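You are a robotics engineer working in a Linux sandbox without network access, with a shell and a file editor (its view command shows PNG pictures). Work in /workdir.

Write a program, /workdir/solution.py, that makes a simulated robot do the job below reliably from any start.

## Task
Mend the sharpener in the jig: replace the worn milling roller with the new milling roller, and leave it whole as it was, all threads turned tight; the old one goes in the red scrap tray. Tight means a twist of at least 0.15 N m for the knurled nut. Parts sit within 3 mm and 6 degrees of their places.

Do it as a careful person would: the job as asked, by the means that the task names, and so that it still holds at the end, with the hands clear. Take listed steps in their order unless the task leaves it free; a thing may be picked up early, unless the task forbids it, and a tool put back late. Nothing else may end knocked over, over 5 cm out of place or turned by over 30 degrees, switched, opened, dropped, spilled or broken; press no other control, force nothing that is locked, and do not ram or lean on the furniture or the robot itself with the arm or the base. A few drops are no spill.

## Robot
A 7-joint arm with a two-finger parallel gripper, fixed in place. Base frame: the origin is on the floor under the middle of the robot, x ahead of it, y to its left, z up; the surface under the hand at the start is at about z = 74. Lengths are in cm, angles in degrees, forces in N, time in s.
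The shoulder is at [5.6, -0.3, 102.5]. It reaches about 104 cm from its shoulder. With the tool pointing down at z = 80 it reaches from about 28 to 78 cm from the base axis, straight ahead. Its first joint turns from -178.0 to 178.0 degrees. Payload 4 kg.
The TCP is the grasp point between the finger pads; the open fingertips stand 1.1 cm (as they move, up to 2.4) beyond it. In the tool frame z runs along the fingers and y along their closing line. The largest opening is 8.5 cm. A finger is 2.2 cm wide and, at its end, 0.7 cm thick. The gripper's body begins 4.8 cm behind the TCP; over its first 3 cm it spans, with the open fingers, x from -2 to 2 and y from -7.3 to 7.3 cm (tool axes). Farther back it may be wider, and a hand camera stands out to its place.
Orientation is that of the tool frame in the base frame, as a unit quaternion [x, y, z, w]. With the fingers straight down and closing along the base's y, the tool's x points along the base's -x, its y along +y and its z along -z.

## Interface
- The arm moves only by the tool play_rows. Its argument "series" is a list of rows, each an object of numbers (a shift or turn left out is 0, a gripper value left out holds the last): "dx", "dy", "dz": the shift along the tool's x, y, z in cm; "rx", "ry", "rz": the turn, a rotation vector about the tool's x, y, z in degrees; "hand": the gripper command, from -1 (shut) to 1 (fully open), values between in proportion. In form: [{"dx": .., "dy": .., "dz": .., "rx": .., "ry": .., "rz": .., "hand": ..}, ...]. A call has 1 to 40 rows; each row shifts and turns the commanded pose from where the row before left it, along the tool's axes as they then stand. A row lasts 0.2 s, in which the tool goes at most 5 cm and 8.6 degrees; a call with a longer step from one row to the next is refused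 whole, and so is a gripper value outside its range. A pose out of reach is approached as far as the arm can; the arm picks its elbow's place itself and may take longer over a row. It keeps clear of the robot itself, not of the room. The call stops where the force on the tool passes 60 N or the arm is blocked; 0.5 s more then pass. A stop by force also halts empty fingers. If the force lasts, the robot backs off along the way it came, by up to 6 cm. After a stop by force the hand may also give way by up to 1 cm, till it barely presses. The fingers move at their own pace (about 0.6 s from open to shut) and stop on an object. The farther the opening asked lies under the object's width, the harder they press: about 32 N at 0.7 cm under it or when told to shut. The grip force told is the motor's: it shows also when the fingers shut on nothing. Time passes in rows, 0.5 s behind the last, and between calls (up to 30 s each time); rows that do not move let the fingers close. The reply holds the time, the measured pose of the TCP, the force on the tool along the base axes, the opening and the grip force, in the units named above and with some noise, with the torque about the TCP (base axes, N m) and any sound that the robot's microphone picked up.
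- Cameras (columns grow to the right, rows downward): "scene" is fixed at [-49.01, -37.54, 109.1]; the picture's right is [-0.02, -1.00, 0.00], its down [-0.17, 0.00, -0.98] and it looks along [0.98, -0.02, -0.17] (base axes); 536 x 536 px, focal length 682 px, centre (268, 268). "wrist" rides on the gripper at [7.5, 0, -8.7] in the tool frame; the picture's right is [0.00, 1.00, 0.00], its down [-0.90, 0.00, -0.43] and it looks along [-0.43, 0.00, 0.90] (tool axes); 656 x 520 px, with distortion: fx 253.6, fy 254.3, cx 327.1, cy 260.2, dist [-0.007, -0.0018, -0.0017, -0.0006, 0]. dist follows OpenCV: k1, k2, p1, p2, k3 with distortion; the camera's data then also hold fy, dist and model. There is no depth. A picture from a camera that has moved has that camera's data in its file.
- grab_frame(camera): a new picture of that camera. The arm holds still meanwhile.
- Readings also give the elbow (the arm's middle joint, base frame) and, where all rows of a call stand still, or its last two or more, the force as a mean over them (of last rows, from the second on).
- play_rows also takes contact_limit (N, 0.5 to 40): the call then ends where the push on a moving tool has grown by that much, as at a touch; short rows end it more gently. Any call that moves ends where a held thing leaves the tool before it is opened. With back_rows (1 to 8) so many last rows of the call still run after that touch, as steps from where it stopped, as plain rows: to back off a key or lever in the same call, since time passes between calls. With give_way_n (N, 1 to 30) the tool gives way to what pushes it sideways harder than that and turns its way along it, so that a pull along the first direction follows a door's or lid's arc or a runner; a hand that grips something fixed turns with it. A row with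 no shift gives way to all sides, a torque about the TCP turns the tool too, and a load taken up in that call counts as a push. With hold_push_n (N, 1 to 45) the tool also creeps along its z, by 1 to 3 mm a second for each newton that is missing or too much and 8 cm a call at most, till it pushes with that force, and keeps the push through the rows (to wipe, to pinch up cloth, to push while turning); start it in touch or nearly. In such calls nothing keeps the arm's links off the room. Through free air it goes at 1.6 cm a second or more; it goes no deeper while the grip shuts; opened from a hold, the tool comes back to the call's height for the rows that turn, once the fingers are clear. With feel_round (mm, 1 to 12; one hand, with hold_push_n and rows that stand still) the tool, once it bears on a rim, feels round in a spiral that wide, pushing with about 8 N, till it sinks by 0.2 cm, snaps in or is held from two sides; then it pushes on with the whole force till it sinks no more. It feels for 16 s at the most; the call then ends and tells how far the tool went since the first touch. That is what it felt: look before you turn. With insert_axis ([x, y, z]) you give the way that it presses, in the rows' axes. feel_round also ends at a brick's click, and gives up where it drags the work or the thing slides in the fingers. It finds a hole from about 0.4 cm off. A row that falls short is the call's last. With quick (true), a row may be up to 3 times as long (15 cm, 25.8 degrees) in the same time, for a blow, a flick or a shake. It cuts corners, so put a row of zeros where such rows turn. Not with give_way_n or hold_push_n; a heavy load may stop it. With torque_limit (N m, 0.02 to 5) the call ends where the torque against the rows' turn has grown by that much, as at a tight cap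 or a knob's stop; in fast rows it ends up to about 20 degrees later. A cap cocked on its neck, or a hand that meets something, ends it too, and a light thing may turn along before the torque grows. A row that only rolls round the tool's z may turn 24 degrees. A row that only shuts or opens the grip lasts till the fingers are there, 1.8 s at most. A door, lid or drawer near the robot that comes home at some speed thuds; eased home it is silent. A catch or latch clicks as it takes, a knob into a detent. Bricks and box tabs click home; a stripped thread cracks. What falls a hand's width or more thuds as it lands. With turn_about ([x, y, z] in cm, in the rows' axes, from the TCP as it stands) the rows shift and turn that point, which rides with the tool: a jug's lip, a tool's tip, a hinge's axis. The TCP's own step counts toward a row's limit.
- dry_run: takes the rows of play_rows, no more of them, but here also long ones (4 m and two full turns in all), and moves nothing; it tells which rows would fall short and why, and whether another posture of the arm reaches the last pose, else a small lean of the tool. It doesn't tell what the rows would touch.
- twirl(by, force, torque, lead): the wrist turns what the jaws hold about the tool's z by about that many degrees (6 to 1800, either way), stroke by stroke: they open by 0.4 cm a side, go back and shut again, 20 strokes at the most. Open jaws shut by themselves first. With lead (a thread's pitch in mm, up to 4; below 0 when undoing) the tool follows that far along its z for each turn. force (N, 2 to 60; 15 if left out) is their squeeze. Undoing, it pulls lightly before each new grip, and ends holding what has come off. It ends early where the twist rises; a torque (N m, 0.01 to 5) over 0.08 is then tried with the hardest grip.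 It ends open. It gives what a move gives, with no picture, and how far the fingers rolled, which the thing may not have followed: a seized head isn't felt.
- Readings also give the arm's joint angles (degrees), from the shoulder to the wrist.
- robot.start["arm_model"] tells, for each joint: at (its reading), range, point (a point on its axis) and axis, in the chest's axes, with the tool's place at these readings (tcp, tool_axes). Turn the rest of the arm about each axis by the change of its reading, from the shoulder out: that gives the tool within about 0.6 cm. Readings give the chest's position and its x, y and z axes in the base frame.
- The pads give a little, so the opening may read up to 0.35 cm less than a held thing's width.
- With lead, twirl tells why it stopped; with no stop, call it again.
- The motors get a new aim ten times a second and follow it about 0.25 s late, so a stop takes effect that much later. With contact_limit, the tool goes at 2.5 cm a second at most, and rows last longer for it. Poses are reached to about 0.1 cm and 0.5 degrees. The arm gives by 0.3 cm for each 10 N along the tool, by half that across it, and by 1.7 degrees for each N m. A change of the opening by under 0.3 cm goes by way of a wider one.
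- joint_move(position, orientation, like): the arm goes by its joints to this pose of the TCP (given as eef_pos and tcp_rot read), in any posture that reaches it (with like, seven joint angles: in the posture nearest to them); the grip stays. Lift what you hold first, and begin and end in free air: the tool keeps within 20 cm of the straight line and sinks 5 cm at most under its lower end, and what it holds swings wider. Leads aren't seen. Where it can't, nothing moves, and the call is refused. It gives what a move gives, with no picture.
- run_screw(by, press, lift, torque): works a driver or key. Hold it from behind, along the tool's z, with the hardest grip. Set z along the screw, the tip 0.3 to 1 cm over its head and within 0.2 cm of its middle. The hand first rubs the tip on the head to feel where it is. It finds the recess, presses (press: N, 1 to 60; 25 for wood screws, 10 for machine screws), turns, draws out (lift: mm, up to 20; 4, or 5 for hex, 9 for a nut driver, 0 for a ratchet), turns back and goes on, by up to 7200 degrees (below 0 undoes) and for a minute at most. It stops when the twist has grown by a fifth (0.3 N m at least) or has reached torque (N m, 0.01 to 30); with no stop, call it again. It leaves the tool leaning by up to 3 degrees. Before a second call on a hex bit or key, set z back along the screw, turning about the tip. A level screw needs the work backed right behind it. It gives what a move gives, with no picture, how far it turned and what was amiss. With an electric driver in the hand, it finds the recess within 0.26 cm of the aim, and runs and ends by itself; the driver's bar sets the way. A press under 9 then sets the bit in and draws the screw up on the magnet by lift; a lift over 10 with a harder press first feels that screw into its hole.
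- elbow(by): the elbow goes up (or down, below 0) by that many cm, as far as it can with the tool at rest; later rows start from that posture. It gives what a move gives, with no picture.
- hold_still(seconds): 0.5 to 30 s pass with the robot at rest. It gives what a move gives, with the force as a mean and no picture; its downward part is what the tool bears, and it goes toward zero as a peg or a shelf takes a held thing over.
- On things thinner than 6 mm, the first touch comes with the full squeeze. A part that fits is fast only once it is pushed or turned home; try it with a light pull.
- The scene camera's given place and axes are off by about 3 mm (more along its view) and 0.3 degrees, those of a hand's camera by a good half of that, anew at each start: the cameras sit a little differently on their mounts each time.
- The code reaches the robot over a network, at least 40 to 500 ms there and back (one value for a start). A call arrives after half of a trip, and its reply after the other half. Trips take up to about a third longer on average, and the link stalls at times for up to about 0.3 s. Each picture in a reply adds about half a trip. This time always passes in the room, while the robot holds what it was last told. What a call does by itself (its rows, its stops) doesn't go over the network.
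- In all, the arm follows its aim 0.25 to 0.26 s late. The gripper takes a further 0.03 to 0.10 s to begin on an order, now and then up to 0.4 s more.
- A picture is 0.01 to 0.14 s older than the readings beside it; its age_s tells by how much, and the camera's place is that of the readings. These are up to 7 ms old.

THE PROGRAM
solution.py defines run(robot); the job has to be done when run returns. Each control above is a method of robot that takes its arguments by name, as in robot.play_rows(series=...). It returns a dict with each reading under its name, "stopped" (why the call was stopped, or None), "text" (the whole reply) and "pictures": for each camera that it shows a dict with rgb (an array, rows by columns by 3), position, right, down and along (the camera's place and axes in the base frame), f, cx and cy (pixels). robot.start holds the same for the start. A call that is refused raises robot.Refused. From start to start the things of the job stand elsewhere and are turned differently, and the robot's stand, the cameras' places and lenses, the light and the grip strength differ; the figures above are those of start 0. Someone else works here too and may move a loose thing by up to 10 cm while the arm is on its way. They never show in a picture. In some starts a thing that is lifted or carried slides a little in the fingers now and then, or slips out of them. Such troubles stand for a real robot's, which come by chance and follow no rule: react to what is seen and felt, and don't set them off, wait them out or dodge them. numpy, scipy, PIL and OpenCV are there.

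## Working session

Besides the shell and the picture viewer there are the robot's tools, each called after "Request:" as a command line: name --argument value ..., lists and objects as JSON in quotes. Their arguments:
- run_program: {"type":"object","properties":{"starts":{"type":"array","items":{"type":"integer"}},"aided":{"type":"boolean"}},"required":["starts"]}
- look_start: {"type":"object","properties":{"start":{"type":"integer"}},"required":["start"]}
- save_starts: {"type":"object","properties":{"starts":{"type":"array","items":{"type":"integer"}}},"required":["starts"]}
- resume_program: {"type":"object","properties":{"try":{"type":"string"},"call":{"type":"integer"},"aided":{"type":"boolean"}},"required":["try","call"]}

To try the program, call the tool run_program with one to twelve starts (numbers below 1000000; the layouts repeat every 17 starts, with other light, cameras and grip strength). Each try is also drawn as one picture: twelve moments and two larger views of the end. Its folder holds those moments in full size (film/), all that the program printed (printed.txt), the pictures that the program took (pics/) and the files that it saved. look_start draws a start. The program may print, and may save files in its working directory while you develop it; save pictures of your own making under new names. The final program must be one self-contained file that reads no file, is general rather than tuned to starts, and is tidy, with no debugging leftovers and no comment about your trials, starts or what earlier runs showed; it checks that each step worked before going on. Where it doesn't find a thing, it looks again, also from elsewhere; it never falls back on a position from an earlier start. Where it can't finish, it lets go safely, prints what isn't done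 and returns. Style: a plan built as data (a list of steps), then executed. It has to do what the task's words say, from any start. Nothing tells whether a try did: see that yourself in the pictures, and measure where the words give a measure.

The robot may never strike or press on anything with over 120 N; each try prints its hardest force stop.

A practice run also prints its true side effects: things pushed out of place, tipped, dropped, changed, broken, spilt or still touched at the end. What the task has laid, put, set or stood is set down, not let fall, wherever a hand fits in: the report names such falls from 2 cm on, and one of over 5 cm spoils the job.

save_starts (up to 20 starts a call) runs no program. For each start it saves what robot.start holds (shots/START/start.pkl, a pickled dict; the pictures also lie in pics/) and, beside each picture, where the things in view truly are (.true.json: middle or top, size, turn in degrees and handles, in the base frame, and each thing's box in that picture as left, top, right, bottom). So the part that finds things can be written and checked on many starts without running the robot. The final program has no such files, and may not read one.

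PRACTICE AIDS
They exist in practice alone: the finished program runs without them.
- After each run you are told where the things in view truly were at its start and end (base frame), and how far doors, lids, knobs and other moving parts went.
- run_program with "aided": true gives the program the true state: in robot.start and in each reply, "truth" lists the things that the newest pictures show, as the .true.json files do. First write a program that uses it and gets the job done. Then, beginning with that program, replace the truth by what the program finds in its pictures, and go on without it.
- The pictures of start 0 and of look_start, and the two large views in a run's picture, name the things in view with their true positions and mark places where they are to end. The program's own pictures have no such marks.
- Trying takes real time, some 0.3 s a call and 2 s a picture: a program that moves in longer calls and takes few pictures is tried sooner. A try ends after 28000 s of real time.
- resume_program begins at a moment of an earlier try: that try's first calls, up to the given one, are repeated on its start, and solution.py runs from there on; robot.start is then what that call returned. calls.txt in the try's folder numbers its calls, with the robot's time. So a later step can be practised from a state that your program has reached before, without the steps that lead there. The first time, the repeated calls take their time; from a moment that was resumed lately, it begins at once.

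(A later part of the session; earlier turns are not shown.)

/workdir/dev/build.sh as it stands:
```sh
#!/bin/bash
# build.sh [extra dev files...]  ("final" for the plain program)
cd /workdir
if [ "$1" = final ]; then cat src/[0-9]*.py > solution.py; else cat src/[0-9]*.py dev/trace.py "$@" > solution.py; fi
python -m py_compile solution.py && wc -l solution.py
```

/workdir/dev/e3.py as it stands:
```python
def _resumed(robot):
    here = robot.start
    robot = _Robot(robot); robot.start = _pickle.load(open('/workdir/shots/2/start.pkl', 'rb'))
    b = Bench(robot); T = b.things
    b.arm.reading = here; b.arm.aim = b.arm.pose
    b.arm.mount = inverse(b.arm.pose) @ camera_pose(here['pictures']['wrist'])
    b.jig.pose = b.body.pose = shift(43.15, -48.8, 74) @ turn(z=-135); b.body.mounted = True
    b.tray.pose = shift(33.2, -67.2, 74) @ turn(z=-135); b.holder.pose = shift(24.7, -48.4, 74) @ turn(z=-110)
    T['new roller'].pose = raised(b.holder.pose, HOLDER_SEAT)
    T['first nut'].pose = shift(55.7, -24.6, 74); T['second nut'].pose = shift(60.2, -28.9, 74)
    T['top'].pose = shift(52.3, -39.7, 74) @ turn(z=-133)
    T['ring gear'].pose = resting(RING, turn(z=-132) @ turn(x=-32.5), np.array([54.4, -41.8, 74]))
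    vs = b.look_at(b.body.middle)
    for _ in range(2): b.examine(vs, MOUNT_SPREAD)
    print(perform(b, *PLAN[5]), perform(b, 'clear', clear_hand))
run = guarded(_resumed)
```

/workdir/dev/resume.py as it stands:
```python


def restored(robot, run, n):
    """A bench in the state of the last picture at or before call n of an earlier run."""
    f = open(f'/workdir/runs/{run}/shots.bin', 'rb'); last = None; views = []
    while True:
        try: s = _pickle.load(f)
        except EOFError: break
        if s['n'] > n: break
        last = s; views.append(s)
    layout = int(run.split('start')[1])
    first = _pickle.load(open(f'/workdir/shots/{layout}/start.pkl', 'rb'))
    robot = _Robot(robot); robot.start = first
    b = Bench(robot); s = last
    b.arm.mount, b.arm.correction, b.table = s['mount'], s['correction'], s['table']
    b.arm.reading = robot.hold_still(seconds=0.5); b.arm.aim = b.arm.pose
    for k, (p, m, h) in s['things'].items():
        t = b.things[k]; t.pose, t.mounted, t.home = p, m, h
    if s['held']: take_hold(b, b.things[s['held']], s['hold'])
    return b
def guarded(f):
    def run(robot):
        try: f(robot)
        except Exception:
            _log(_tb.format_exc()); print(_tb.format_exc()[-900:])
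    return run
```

```bash
cd /workdir; grep -v '      \.' runs/037_start70/log.txt | cut -c1-170 | tail -22; sed -i "s/    print(perform(b, \*PLAN\[5\]), perform(b, 'clear', clear_hand))/    print([perform(b, *PLAN[k]) for k in (5, 9, 10)], perform(b, 'clear', clear_hand))/" dev/e3.py; dev/build.sh dev/resume.py dev/e3.py
```

```text
   4  580.5  examine [ 43.17 -48.74  74.  ] t0.0 y-134.3 in jig [-0.03 -0.01] corr [-0.15  0.12 -0.19] [-0.17  0.03  0.04] ERR [-0.03  0.06  0.05] true tilt 0 dyaw 0.7 {'
   4  580.5  examine [ 43.17 -48.74  74.  ] t0.0 y-134.3 in jig [-0.04 -0.01] corr [-0.16  0.11 -0.2 ] [-0.2   0.05  0.05] ERR [-0.03  0.06  0.05] true tilt 0 dyaw 0.7 {'
   4  580.5  ===== take off the ring gear
  10  593.2    rate ring gear 2 views 1 guesses [0.85] [ 54.28 -41.6   75.6 ] t33.4 y-132.1 tone [0.03 0.01 0.6 ] ERR [0.04 0.05 0.04] true tilt 33 dyaw -0.1
  10  593.2   recognise ring gear 0.85 [ 54.28 -41.6   75.6 ] t33.4 y-132.1 ERR [0.04 0.05 0.04] true tilt 33 dyaw -0.1 cpu 0.3
  10  593.2   plan ring gear t33 8 goals t0 None cpu 0.0
  10  593.2   DRAG ring gear [ 54.28 -41.6   75.6 ] t33.4 y-132.1
  17  625.2   DRAGGED ring gear [ 57.25 -46.77  75.6 ] t33.4 y-132.1 cpu 5.7
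  24  638.6    rate ring gear 2 views 1 guesses [0.09] [ 57.3  -46.72  76.27] t38.7 y-136.1 tone [0.05 0.03 0.82] ERR [ 0.95 -3.03  2.18] true tilt 0 dyaw -3.1
  24  638.6    rate ring gear 2 views 30 guesses [0.96 0.96 0.96 0.96] [ 56.51 -43.92  74.  ] t0.0 y46.8 tone [0.04 0.01 0.76] ERR [ 0.01 -0.02 -0.  ] true tilt 0 dyaw -0
  24  638.6   recognise ring gear 0.96 [ 56.51 -43.92  74.  ] t0.0 y46.8 ERR [ 0.01 -0.02 -0.  ] true tilt 0 dyaw -0.2 cpu 8.1
  28  653.3    rate ring gear 2 views 1 guesses [0.95] [ 56.52 -43.93  74.  ] t0.0 y-133.4 tone [0.04 0.01 0.78] ERR [ 0.02 -0.03 -0.  ] true tilt 0 dyaw -0.4
  28  653.3   recognise ring gear 0.95 [ 56.52 -43.93  74.  ] t0.0 y-133.4 ERR [ 0.02 -0.03 -0.  ] true tilt 0 dyaw -0.4 cpu 0.2
  28  653.3  ===== clear
1790 solution.py
```

Request:
resume_program --try "036_start70" --call 224 --aided true

```text
start 70: the program ran to its end; ended at 925 s after 143 calls; force stops 0; side effects: none; picture: runs/038_start70/film.png
truly, at the start (base frame, cm): new milling roller middle [24.7, -48.4, 78.3], turned -110.0 degrees; ring gear middle [43.1, -48.8, 85.3], turned -135.0 degrees; sharpener top middle [43.1, -48.8, 87.0], turned -135.0 degrees; knurled nut middle [46.0, -46.0, 88.3], turned -135.0 degrees; knurled nut middle [40.3, -51.6, 88.3], turned -135.0 degrees; worn milling roller middle [42.4, -48.0, 83.6], turned -135.0 degrees; red scrap tray top [33.2, -67.2, 74.4], turned -135.0 degrees
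truly, at the end (base frame, cm): new milling roller middle [24.7, -48.4, 78.3], turned -110.0 degrees; ring gear middle [43.2, -48.7, 85.3], turned -135.0 degrees; sharpener top middle [43.2, -48.7, 87.0], turned -135.0 degrees; knurled nut middle [55.7, -24.6, 75.2], turned 33.0 degrees; knurled nut middle [60.2, -28.9, 75.2], turned 33.0 degrees; worn milling roller middle [42.4, -48.0, 83.6], turned -135.0 degrees; red scrap tray top [33.2, -67.2, 74.4], turned -135.0 degrees; sharpener body middle [43.2, -48.7, 81.5], turned -135.0 degrees; roller holder middle [24.7, -48.4, 75.6], turned -110.0 degrees; scrap tray middle [33.2, -67.2, 75.4], turned -135.0 degrees; leaflet middle [64.4, -74.0, 87.3], turned -132.0 degrees
[True, True, True] True
```

```bash
cd /workdir; dev/build.sh final; cp solution.py /tmp/solution_039.py; cp -r src /tmp/src_039; awk 'length>120' solution.py | wc -l; grep -c -i 'truth\|pickle\|_log' solution.py
```

```text
1669 solution.py
0
0
```

Request:
run_program --starts '[77,78,79,80,81,82,83,84,85,86]'

```text
start 77: the program ran to its end; ended at 1552 s after 637 calls; force stops 0; side effects: none; picture: runs/039_start77/film.png
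truly, at the start (base frame, cm): new milling roller middle [22.4, -53.0, 78.3], turned -112.0 degrees; ring gear middle [39.6, -52.3, 85.3], turned -135.0 degrees; sharpener top middle [39.6, -52.3, 87.0], turned -135.0 degrees; knurled nut middle [42.4, -49.5, 88.3], turned -135.0 degrees; knurled nut middle [36.8, -55.1, 88.3], turned -135.0 degrees; worn milling roller middle [38.8, -51.5, 83.6], turned -135.0 degrees; red scrap tray top [29.7, -70.7, 74.4], turned -135.0 degrees; roller holder middle [22.4, -53.0, 75.6], turned -112.0 degrees
truly, at the end (base frame, cm): new milling roller middle [38.9, -51.5, 83.6], turned -99.0 degrees; ring gear middle [39.6, -52.3, 85.3], turned -135.0 degrees; sharpener top middle [39.6, -52.3, 87.0], turned -135.0 degrees; knurled nut middle [42.5, -49.5, 88.3], turned -54.0 degrees; knurled nut middle [36.7, -55.1, 88.3], turned -54.0 degrees; worn milling roller middle [29.8, -70.6, 77.3], turned -120.0 degrees; red scrap tray top [29.7, -70.7, 74.4], turned -135.0 degrees; scrap tray middle [29.7, -70.7, 75.4], turned -135.0 degrees; sharpener body middle [39.6, -52.3, 81.5], turned -136.0 degrees; roller holder middle [22.4, -52.9, 75.6], turned -112.0 degrees; leaflet middle [58.3, -74.9, 87.3], turned -144.0 degrees
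The sharpener is mended.

start 78: the program ran to its end; ended at 1484 s after 623 calls; force stops 0; side effects: none; picture: runs/039_start78/film.png
truly, at the start (base frame, cm): new milling roller middle [29.0, -43.1, 78.3], turned -112.0 degrees; ring gear middle [43.1, -48.8, 85.3], turned -135.0 degrees; sharpener top middle [43.1, -48.8, 87.0], turned -135.0 degrees; knurled nut middle [46.0, -46.0, 88.3], turned -135.0 degrees; knurled nut middle [40.3, -51.6, 88.3], turned -135.0 degrees; worn milling roller middle [42.4, -48.0, 83.6], turned -135.0 degrees; red scrap tray top [33.2, -67.2, 74.4], turned -135.0 degrees; sharpener body middle [43.1, -48.8, 81.5], turned -135.0 degrees; roller holder middle [29.0, -43.1, 75.6], turned -112.0 degrees
truly, at the end (base frame, cm): new milling roller middle [42.4, -48.0, 83.6], turned -108.0 degrees; ring gear middle [43.1, -48.7, 85.3], turned -135.0 degrees; sharpener top middle [43.1, -48.7, 87.0], turned -135.0 degrees; knurled nut middle [46.0, -46.0, 88.3], turned -69.0 degrees; knurled nut middle [40.3, -51.6, 88.3], turned -4.0 degrees; worn milling roller middle [33.3, -66.9, 77.3], turned -150.0 degrees; red scrap tray top [33.2, -67.2, 74.4], turned -135.0 degrees; scrap tray middle [33.2, -67.2, 75.4], turned -135.0 degrees; sharpener body middle [43.1, -48.8, 81.5], turned -135.0 degrees; roller holder middle [29.0, -43.1, 75.6], turned -112.0 degrees; leaflet middle [59.4, -75.3, 87.3], turned -133.0 degrees
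The sharpener is mended.

start 79: the program ran to its end; ended at 1378 s after 607 calls; force stops 0; side effects: none; picture: runs/039_start79/film.png
truly, at the start (base frame, cm): new milling roller middle [25.3, -47.2, 78.3], turned -106.0 degrees; ring gear middle [39.6, -45.2, 85.3], turned -135.0 degrees; sharpener top middle [39.6, -45.2, 87.0], turned -135.0 degrees; knurled nut middle [42.4, -42.4, 88.3], turned -135.0 degrees; knurled nut middle [36.8, -48.1, 88.3], turned -135.0 degrees; worn milling roller middle [38.8, -44.5, 83.6], turned -135.0 degrees; red scrap tray top [29.7, -63.6, 74.4], turned -135.0 degrees; sharpener body middle [39.6, -45.2, 81.5], turned -135.0 degrees; roller holder middle [25.3, -47.2, 75.6], turned -106.0 degrees
truly, at the end (base frame, cm): new milling roller middle [38.9, -44.4, 83.6], turned -92.0 degrees; ring gear middle [39.6, -45.3, 85.3], turned -136.0 degrees; sharpener top middle [39.6, -45.2, 87.0], turned -136.0 degrees; knurled nut middle [42.5, -42.4, 88.3], turned -46.0 degrees; knurled nut middle [36.8, -48.0, 88.3], turned -50.0 degrees; worn milling roller middle [29.7, -63.7, 77.3], turned -150.0 degrees; red scrap tray top [29.7, -63.6, 74.4], turned -135.0 degrees; scrap tray middle [29.7, -63.6, 75.4], turned -135.0 degrees; sharpener body middle [39.6, -45.2, 81.5], turned -136.0 degrees; roller holder middle [25.3, -47.2, 75.6], turned -106.0 degrees; leaflet middle [65.4, -57.2, 87.3], turned -143.0 degrees
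The sharpener is mended.

start 80: the program ran to its end; ended at 1512 s after 623 calls; force stops 0; side effects: none; picture: runs/039_start80/film.png
truly, at the start (base frame, cm): new milling roller middle [20.5, -57.4, 78.3], turned -138.0 degrees; ring gear middle [36.1, -55.9, 85.3], turned -135.0 degrees; sharpener top middle [36.1, -55.9, 87.0], turned -135.0 degrees; knurled nut middle [38.9, -53.0, 88.3], turned -135.0 degrees; knurled nut middle [33.2, -58.7, 88.3], turned -135.0 degrees; worn milling roller middle [35.3, -55.1, 83.6], turned -135.0 degrees; red scrap tray top [26.2, -74.2, 74.4], turned -135.0 degrees; roller holder middle [20.5, -57.4, 75.6], turned -138.0 degrees; sharpener body middle [36.1, -55.9, 81.5], turned -135.0 degrees
truly, at the end (base frame, cm): new milling roller middle [35.3, -55.1, 83.6], turned -129.0 degrees; ring gear middle [36.1, -55.8, 85.3], turned -136.0 degrees; sharpener top middle [36.1, -55.9, 87.0], turned -136.0 degrees; knurled nut middle [38.9, -53.0, 88.3], turned -38.0 degrees; knurled nut middle [33.2, -58.6, 88.3], turned -45.0 degrees; worn milling roller middle [26.1, -74.6, 77.3], turned -151.0 degrees; red scrap tray top [26.2, -74.2, 74.4], turned -135.0 degrees; sharpener body middle [36.1, -55.8, 81.5], turned -136.0 degrees; scrap tray middle [26.2, -74.2, 75.4], turned -135.0 degrees; roller holder middle [20.5, -57.4, 75.6], turned -138.0 degrees; leaflet middle [58.1, -77.4, 87.3], turned -124.0 degrees
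The sharpener is mended.

start 81: the program ran to its end; ended at 1350 s after 607 calls; force stops 0; side effects: none; picture: runs/039_start81/film.png
truly, at the start (base frame, cm): new milling roller middle [31.8, -53.4, 78.3], turned -125.0 degrees; ring gear middle [46.7, -52.3, 85.3], turned -135.0 degrees; sharpener top middle [46.7, -52.3, 87.0], turned -135.0 degrees; knurled nut middle [49.5, -49.5, 88.3], turned -135.0 degrees; knurled nut middle [43.9, -55.1, 88.3], turned -135.0 degrees; worn milling roller middle [45.9, -51.5, 83.6], turned -135.0 degrees; red scrap tray top [36.8, -70.7, 74.4], turned -135.0 degrees; roller holder middle [31.8, -53.4, 75.6], turned -125.0 degrees
truly, at the end (base frame, cm): new milling roller middle [45.9, -51.5, 83.6], turned -109.0 degrees; ring gear middle [46.7, -52.3, 85.3], turned -135.0 degrees; sharpener top middle [46.6, -52.3, 87.0], turned -135.0 degrees; knurled nut middle [49.5, -49.5, 88.3], turned -53.0 degrees; knurled nut middle [43.8, -55.1, 88.3], turned -28.0 degrees; worn milling roller middle [36.9, -70.7, 77.3], turned -150.0 degrees; red scrap tray top [36.8, -70.7, 74.4], turned -135.0 degrees; sharpener body middle [46.7, -52.3, 81.5], turned -135.0 degrees; roller holder middle [31.8, -53.4, 75.6], turned -125.0 degrees; scrap tray middle [36.8, -70.7, 75.4], turned -135.0 degrees; leaflet middle [66.8, -74.9, 87.3], turned -134.0 degrees
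The sharpener is mended.

start 82: the program ran to its end; ended at 1528 s after 728 calls; force stops 0; side effects: none; picture: runs/039_start82/film.png
truly, at the start (base frame, cm): new milling roller middle [34.8, -36.4, 78.3], turned -160.0 degrees; ring gear middle [50.2, -41.7, 85.3], turned -135.0 degrees; sharpener top middle [50.2, -41.7, 87.0], turned -135.0 degrees; knurled nut middle [53.0, -38.9, 88.3], turned -135.0 degrees; knurled nut middle [47.4, -44.5, 88.3], turned -135.0 degrees; worn milling roller middle [49.4, -40.9, 83.6], turned -135.0 degrees; red scrap tray top [40.3, -60.1, 74.4], turned -135.0 degrees; sharpener body middle [50.2, -41.7, 81.5], turned -135.0 degrees; roller holder middle [34.8, -36.4, 75.6], turned -160.0 degrees
truly, at the end (base frame, cm): new milling roller middle [49.4, -40.9, 83.6], turned -142.0 degrees; ring gear middle [50.2, -41.7, 85.3], turned -136.0 degrees; sharpener top middle [50.2, -41.7, 87.0], turned -136.0 degrees; knurled nut middle [53.1, -38.9, 88.3], turned -36.0 degrees; knurled nut middle [47.4, -44.5, 88.3], turned -29.0 degrees; worn milling roller middle [40.4, -60.2, 77.3], turned -164.0 degrees; red scrap tray top [40.3, -60.1, 74.4], turned -135.0 degrees; scrap tray middle [40.3, -60.1, 75.4], turned -135.0 degrees; sharpener body middle [50.2, -41.7, 81.5], turned -136.0 degrees; roller holder middle [34.8, -36.3, 75.6], turned -160.0 degrees; leaflet middle [79.3, -58.3, 87.3], turned -143.0 degrees
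put on the ring gear: the part slipped out of the fingers
screw on the second nut: the second nut is no longer where it was
screw on the first nut: the part slipped out of the fingers
The sharpener is mended.

start 83: the program ran to its end; ended at 1661 s after 745 calls; force stops 0; side effects: none; picture: runs/039_start83/film.png
truly, at the start (base frame, cm): new milling roller middle [19.5, -54.9, 78.3], turned -146.0 degrees; ring gear middle [36.1, -55.9, 85.3], turned -135.0 degrees; sharpener top middle [36.1, -55.9, 87.0], turned -135.0 degrees; knurled nut middle [38.9, -53.0, 88.3], turned -135.0 degrees; knurled nut middle [33.2, -58.7, 88.3], turned -135.0 degrees; worn milling roller middle [35.3, -55.1, 83.6], turned -135.0 degrees; red scrap tray top [26.2, -74.2, 74.4], turned -135.0 degrees
truly, at the end (base frame, cm): new milling roller middle [35.3, -55.1, 83.6], turned -125.0 degrees; ring gear middle [36.1, -55.8, 85.3], turned -136.0 degrees; sharpener top middle [36.1, -55.8, 87.0], turned -136.0 degrees; knurled nut middle [38.9, -53.1, 88.3], turned -43.0 degrees; knurled nut middle [33.2, -58.7, 88.3], turned -34.0 degrees; worn milling roller middle [25.8, -74.5, 77.3], turned -151.0 degrees; red scrap tray top [26.2, -74.2, 74.4], turned -135.0 degrees; sharpener body middle [36.1, -55.9, 81.5], turned -136.0 degrees; scrap tray middle [26.2, -74.2, 75.4], turned -135.0 degrees; roller holder middle [19.5, -54.9, 75.6], turned -146.0 degrees; leaflet middle [57.4, -80.9, 87.3], turned -116.0 degrees
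take off the top: the part slipped out of the fingers
put in the new roller: the new roller doesn't go down to its place
put on the top: the part slipped out of the fingers
The sharpener is mended.

start 84: the program ran to its end; ended at 1466 s after 624 calls; force stops 0; side effects: none; picture: runs/039_start84/film.png
truly, at the start (base frame, cm): new milling roller middle [23.5, -54.7, 78.3], turned -129.0 degrees; ring gear middle [43.1, -55.9, 85.3], turned -135.0 degrees; sharpener top middle [43.1, -55.9, 87.0], turned -135.0 degrees; knurled nut middle [46.0, -53.0, 88.3], turned -135.0 degrees; knurled nut middle [40.3, -58.7, 88.3], turned -135.0 degrees; worn milling roller middle [42.4, -55.1, 83.6], turned -135.0 degrees; red scrap tray top [33.2, -74.2, 74.4], turned -135.0 degrees; roller holder middle [23.5, -54.7, 75.6], turned -129.0 degrees; sharpener body middle [43.1, -55.9, 81.5], turned -135.0 degrees
truly, at the end (base frame, cm): new milling roller middle [42.4, -55.1, 83.6], turned -113.0 degrees; ring gear middle [43.1, -55.9, 85.3], turned -136.0 degrees; sharpener top middle [43.1, -55.8, 87.0], turned -136.0 degrees; knurled nut middle [46.0, -53.1, 88.3], turned -43.0 degrees; knurled nut middle [40.3, -58.7, 88.3], turned -42.0 degrees; worn milling roller middle [33.1, -74.2, 77.3], turned -120.0 degrees; red scrap tray top [33.2, -74.2, 74.4], turned -135.0 degrees; sharpener body middle [43.1, -55.9, 81.5], turned -136.0 degrees; scrap tray middle [33.2, -74.2, 75.4], turned -135.0 degrees; roller holder middle [23.5, -54.6, 75.6], turned -129.0 degrees; leaflet middle [51.7, -79.0, 87.3], turned -135.0 degrees
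The sharpener is mended.

start 85: the program ran to its end; ended at 1325 s after 619 calls; force stops 0; side effects: none; picture: runs/039_start85/film.png
truly, at the start (base frame, cm): new milling roller middle [18.8, -51.5, 78.3], turned -140.0 degrees; ring gear middle [39.6, -38.2, 85.3], turned -135.0 degrees; sharpener top middle [39.6, -38.2, 87.0], turned -135.0 degrees; knurled nut middle [42.4, -35.3, 88.3], turned -135.0 degrees; knurled nut middle [36.8, -41.0, 88.3], turned -135.0 degrees; worn milling roller middle [38.8, -37.4, 83.6], turned -135.0 degrees; red scrap tray top [29.7, -56.6, 74.4], turned -135.0 degrees; sharpener body middle [39.6, -38.2, 81.5], turned -135.0 degrees
truly, at the end (base frame, cm): new milling roller middle [38.9, -37.4, 83.6], turned -114.0 degrees; ring gear middle [39.7, -38.1, 85.3], turned -136.0 degrees; sharpener top middle [39.6, -38.1, 87.0], turned -136.0 degrees; knurled nut middle [42.5, -35.4, 88.3], turned -45.0 degrees; knurled nut middle [36.8, -40.9, 88.3], turned -32.0 degrees; worn milling roller middle [29.7, -56.5, 77.3], turned -150.0 degrees; red scrap tray top [29.7, -56.6, 74.4], turned -135.0 degrees; scrap tray middle [29.7, -56.6, 75.4], turned -135.0 degrees; sharpener body middle [39.6, -38.2, 81.5], turned -136.0 degrees; roller holder middle [18.8, -51.4, 75.6], turned -140.0 degrees; leaflet middle [63.2, -68.1, 87.3], turned -141.0 degrees
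The sharpener is mended.

start 86: the program ran to its end; ended at 1258 s after 601 calls; force stops 0; side effects: none; picture: runs/039_start86/film.png
truly, at the start (base frame, cm): new milling roller middle [23.8, -54.3, 78.3], turned -102.0 degrees; ring gear middle [43.1, -41.7, 85.3], turned -135.0 degrees; sharpener top middle [43.1, -41.7, 87.0], turned -135.0 degrees; knurled nut middle [46.0, -38.9, 88.3], turned -135.0 degrees; knurled nut middle [40.3, -44.5, 88.3], turned -135.0 degrees; worn milling roller middle [42.4, -40.9, 83.6], turned -135.0 degrees; red scrap tray top [33.2, -60.1, 74.4], turned -135.0 degrees; sharpener body middle [43.1, -41.7, 81.5], turned -135.0 degrees
truly, at the end (base frame, cm): new milling roller middle [42.3, -40.9, 83.6], turned -70.0 degrees; ring gear middle [43.2, -41.7, 85.3], turned -136.0 degrees; sharpener top middle [43.2, -41.7, 87.0], turned -136.0 degrees; knurled nut middle [46.0, -38.9, 88.3], turned -51.0 degrees; knurled nut middle [40.3, -44.5, 88.3], turned -16.0 degrees; worn milling roller middle [33.2, -60.0, 77.3], turned -150.0 degrees; red scrap tray top [33.2, -60.1, 74.4], turned -135.0 degrees; scrap tray middle [33.2, -60.1, 75.4], turned -135.0 degrees; roller holder middle [23.8, -54.3, 75.6], turned -102.0 degrees; sharpener body middle [43.1, -41.7, 81.5], turned -136.0 degrees; leaflet middle [72.5, -56.3, 87.3], turned -147.0 degrees
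The sharpener is mended.
```

View /workdir/runs/039_start83/film.png

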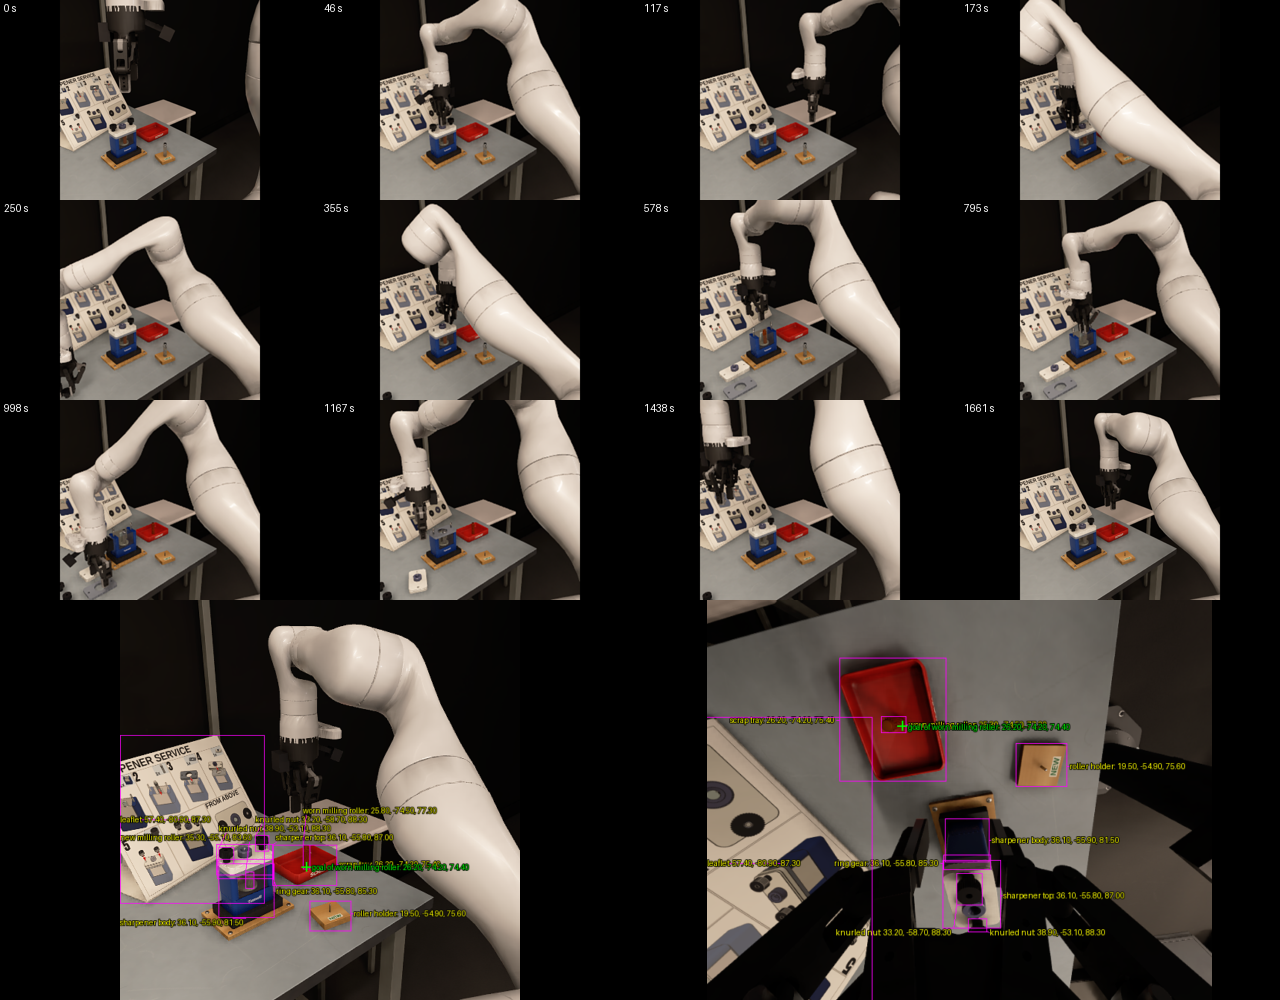

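View /workdir/runs/039_start82/film.png

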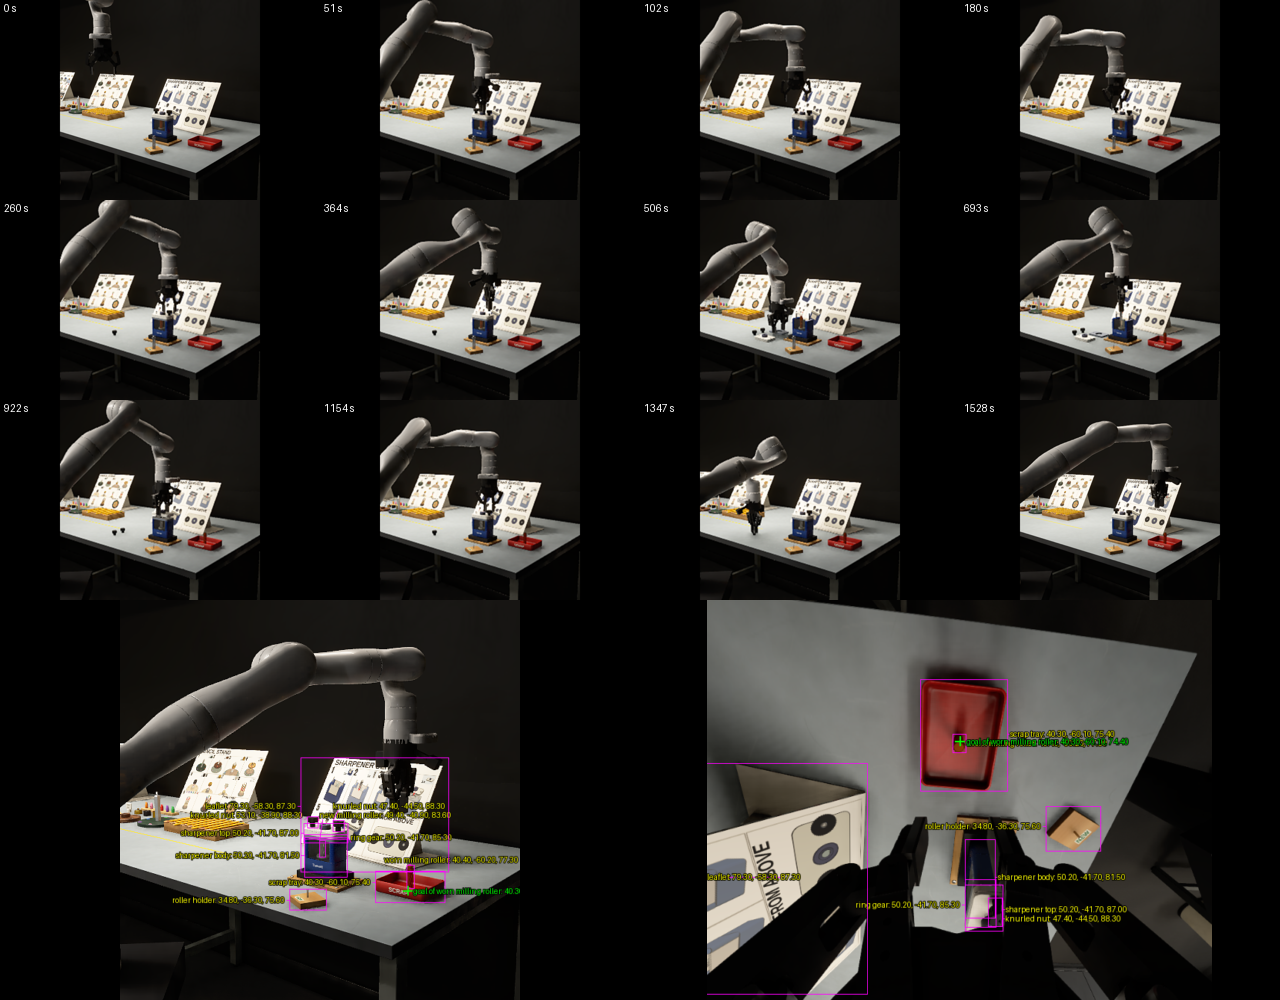

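```bash
cd /workdir; cmp solution.py runs/039_start86/solution.py && echo same; grep -n 'print(\|#' solution.py
```

```text
same
35:# ---------------------------------------------------------------------------------------------
36:# Poses and shapes
37:# ---------------------------------------------------------------------------------------------
123:# An upright prism over a rectangle with half sides a, b and corner radius r, centred at x, y.
124:# A "solid" shows edges and fills room, a "shell" only shows edges, a "bulk" only fills room, and
125:# a "hole" shows its rims and takes room away.
231:# ---------------------------------------------------------------------------------------------
232:# The things of the job, and the hand
233:# ---------------------------------------------------------------------------------------------
256:ROLLER_RIMS = np.array([0, 4.27, 5.05, 5.8])     # its foot, both ends of its pinion, and its cap
266:# Where the fingers take a part: its width there, the height of the grip on a standing and on a
267:# lying part, how far the tips reach past it, and the shifts along the part that are worth trying.
270:# period: the turn after which it looks the same (0 if round); rests: the tilts at which it comes
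271:# to rest; proof: the support that its edges must find.
274:# The ranges of a thing's colour.
356:# ---------------------------------------------------------------------------------------------
357:# Seeing
358:# ---------------------------------------------------------------------------------------------
363:REACHES = (6, 4, 2.5, 1.5)     # pixels within which edges are sought, round by round
365:# Placed shapes that move as one, the frame that they move in, and how far they may be off in it.
617:# ---------------------------------------------------------------------------------------------
618:# The arm
619:# ---------------------------------------------------------------------------------------------
624:FAST, STEADY, CAREFUL, SLOW = 4.0, 1.0, 0.4, 0.12     # cm for each row
625:TOUCH, BUMP = 3.0, 7.0                                # N
626:YIELD = 0.05                                          # cm for each N
815:# ---------------------------------------------------------------------------------------------
816:# The bench: where things are
817:# ---------------------------------------------------------------------------------------------
824:DEEPEST_VANTAGE, DEEPEST_PART = 8.0, 13.0     # behind the jig's middle
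1073:# ---------------------------------------------------------------------------------------------
1074:# Handling parts
1075:# ---------------------------------------------------------------------------------------------
1389:# ---------------------------------------------------------------------------------------------
1390:# The steps
1391:# ---------------------------------------------------------------------------------------------
1395:SNUG, TIGHT, TIGHT_ENOUGH = 0.1, 0.3, 0.24     # N m
1396:NUT_TILT = 20                                  # a dark, round nut shows its tilt poorly
1656:            print(f"{label}: {trouble}")
1669:    print("Not done: " + "; ".join(step[0] for step in left) if left else "The sharpener is mended.")
```

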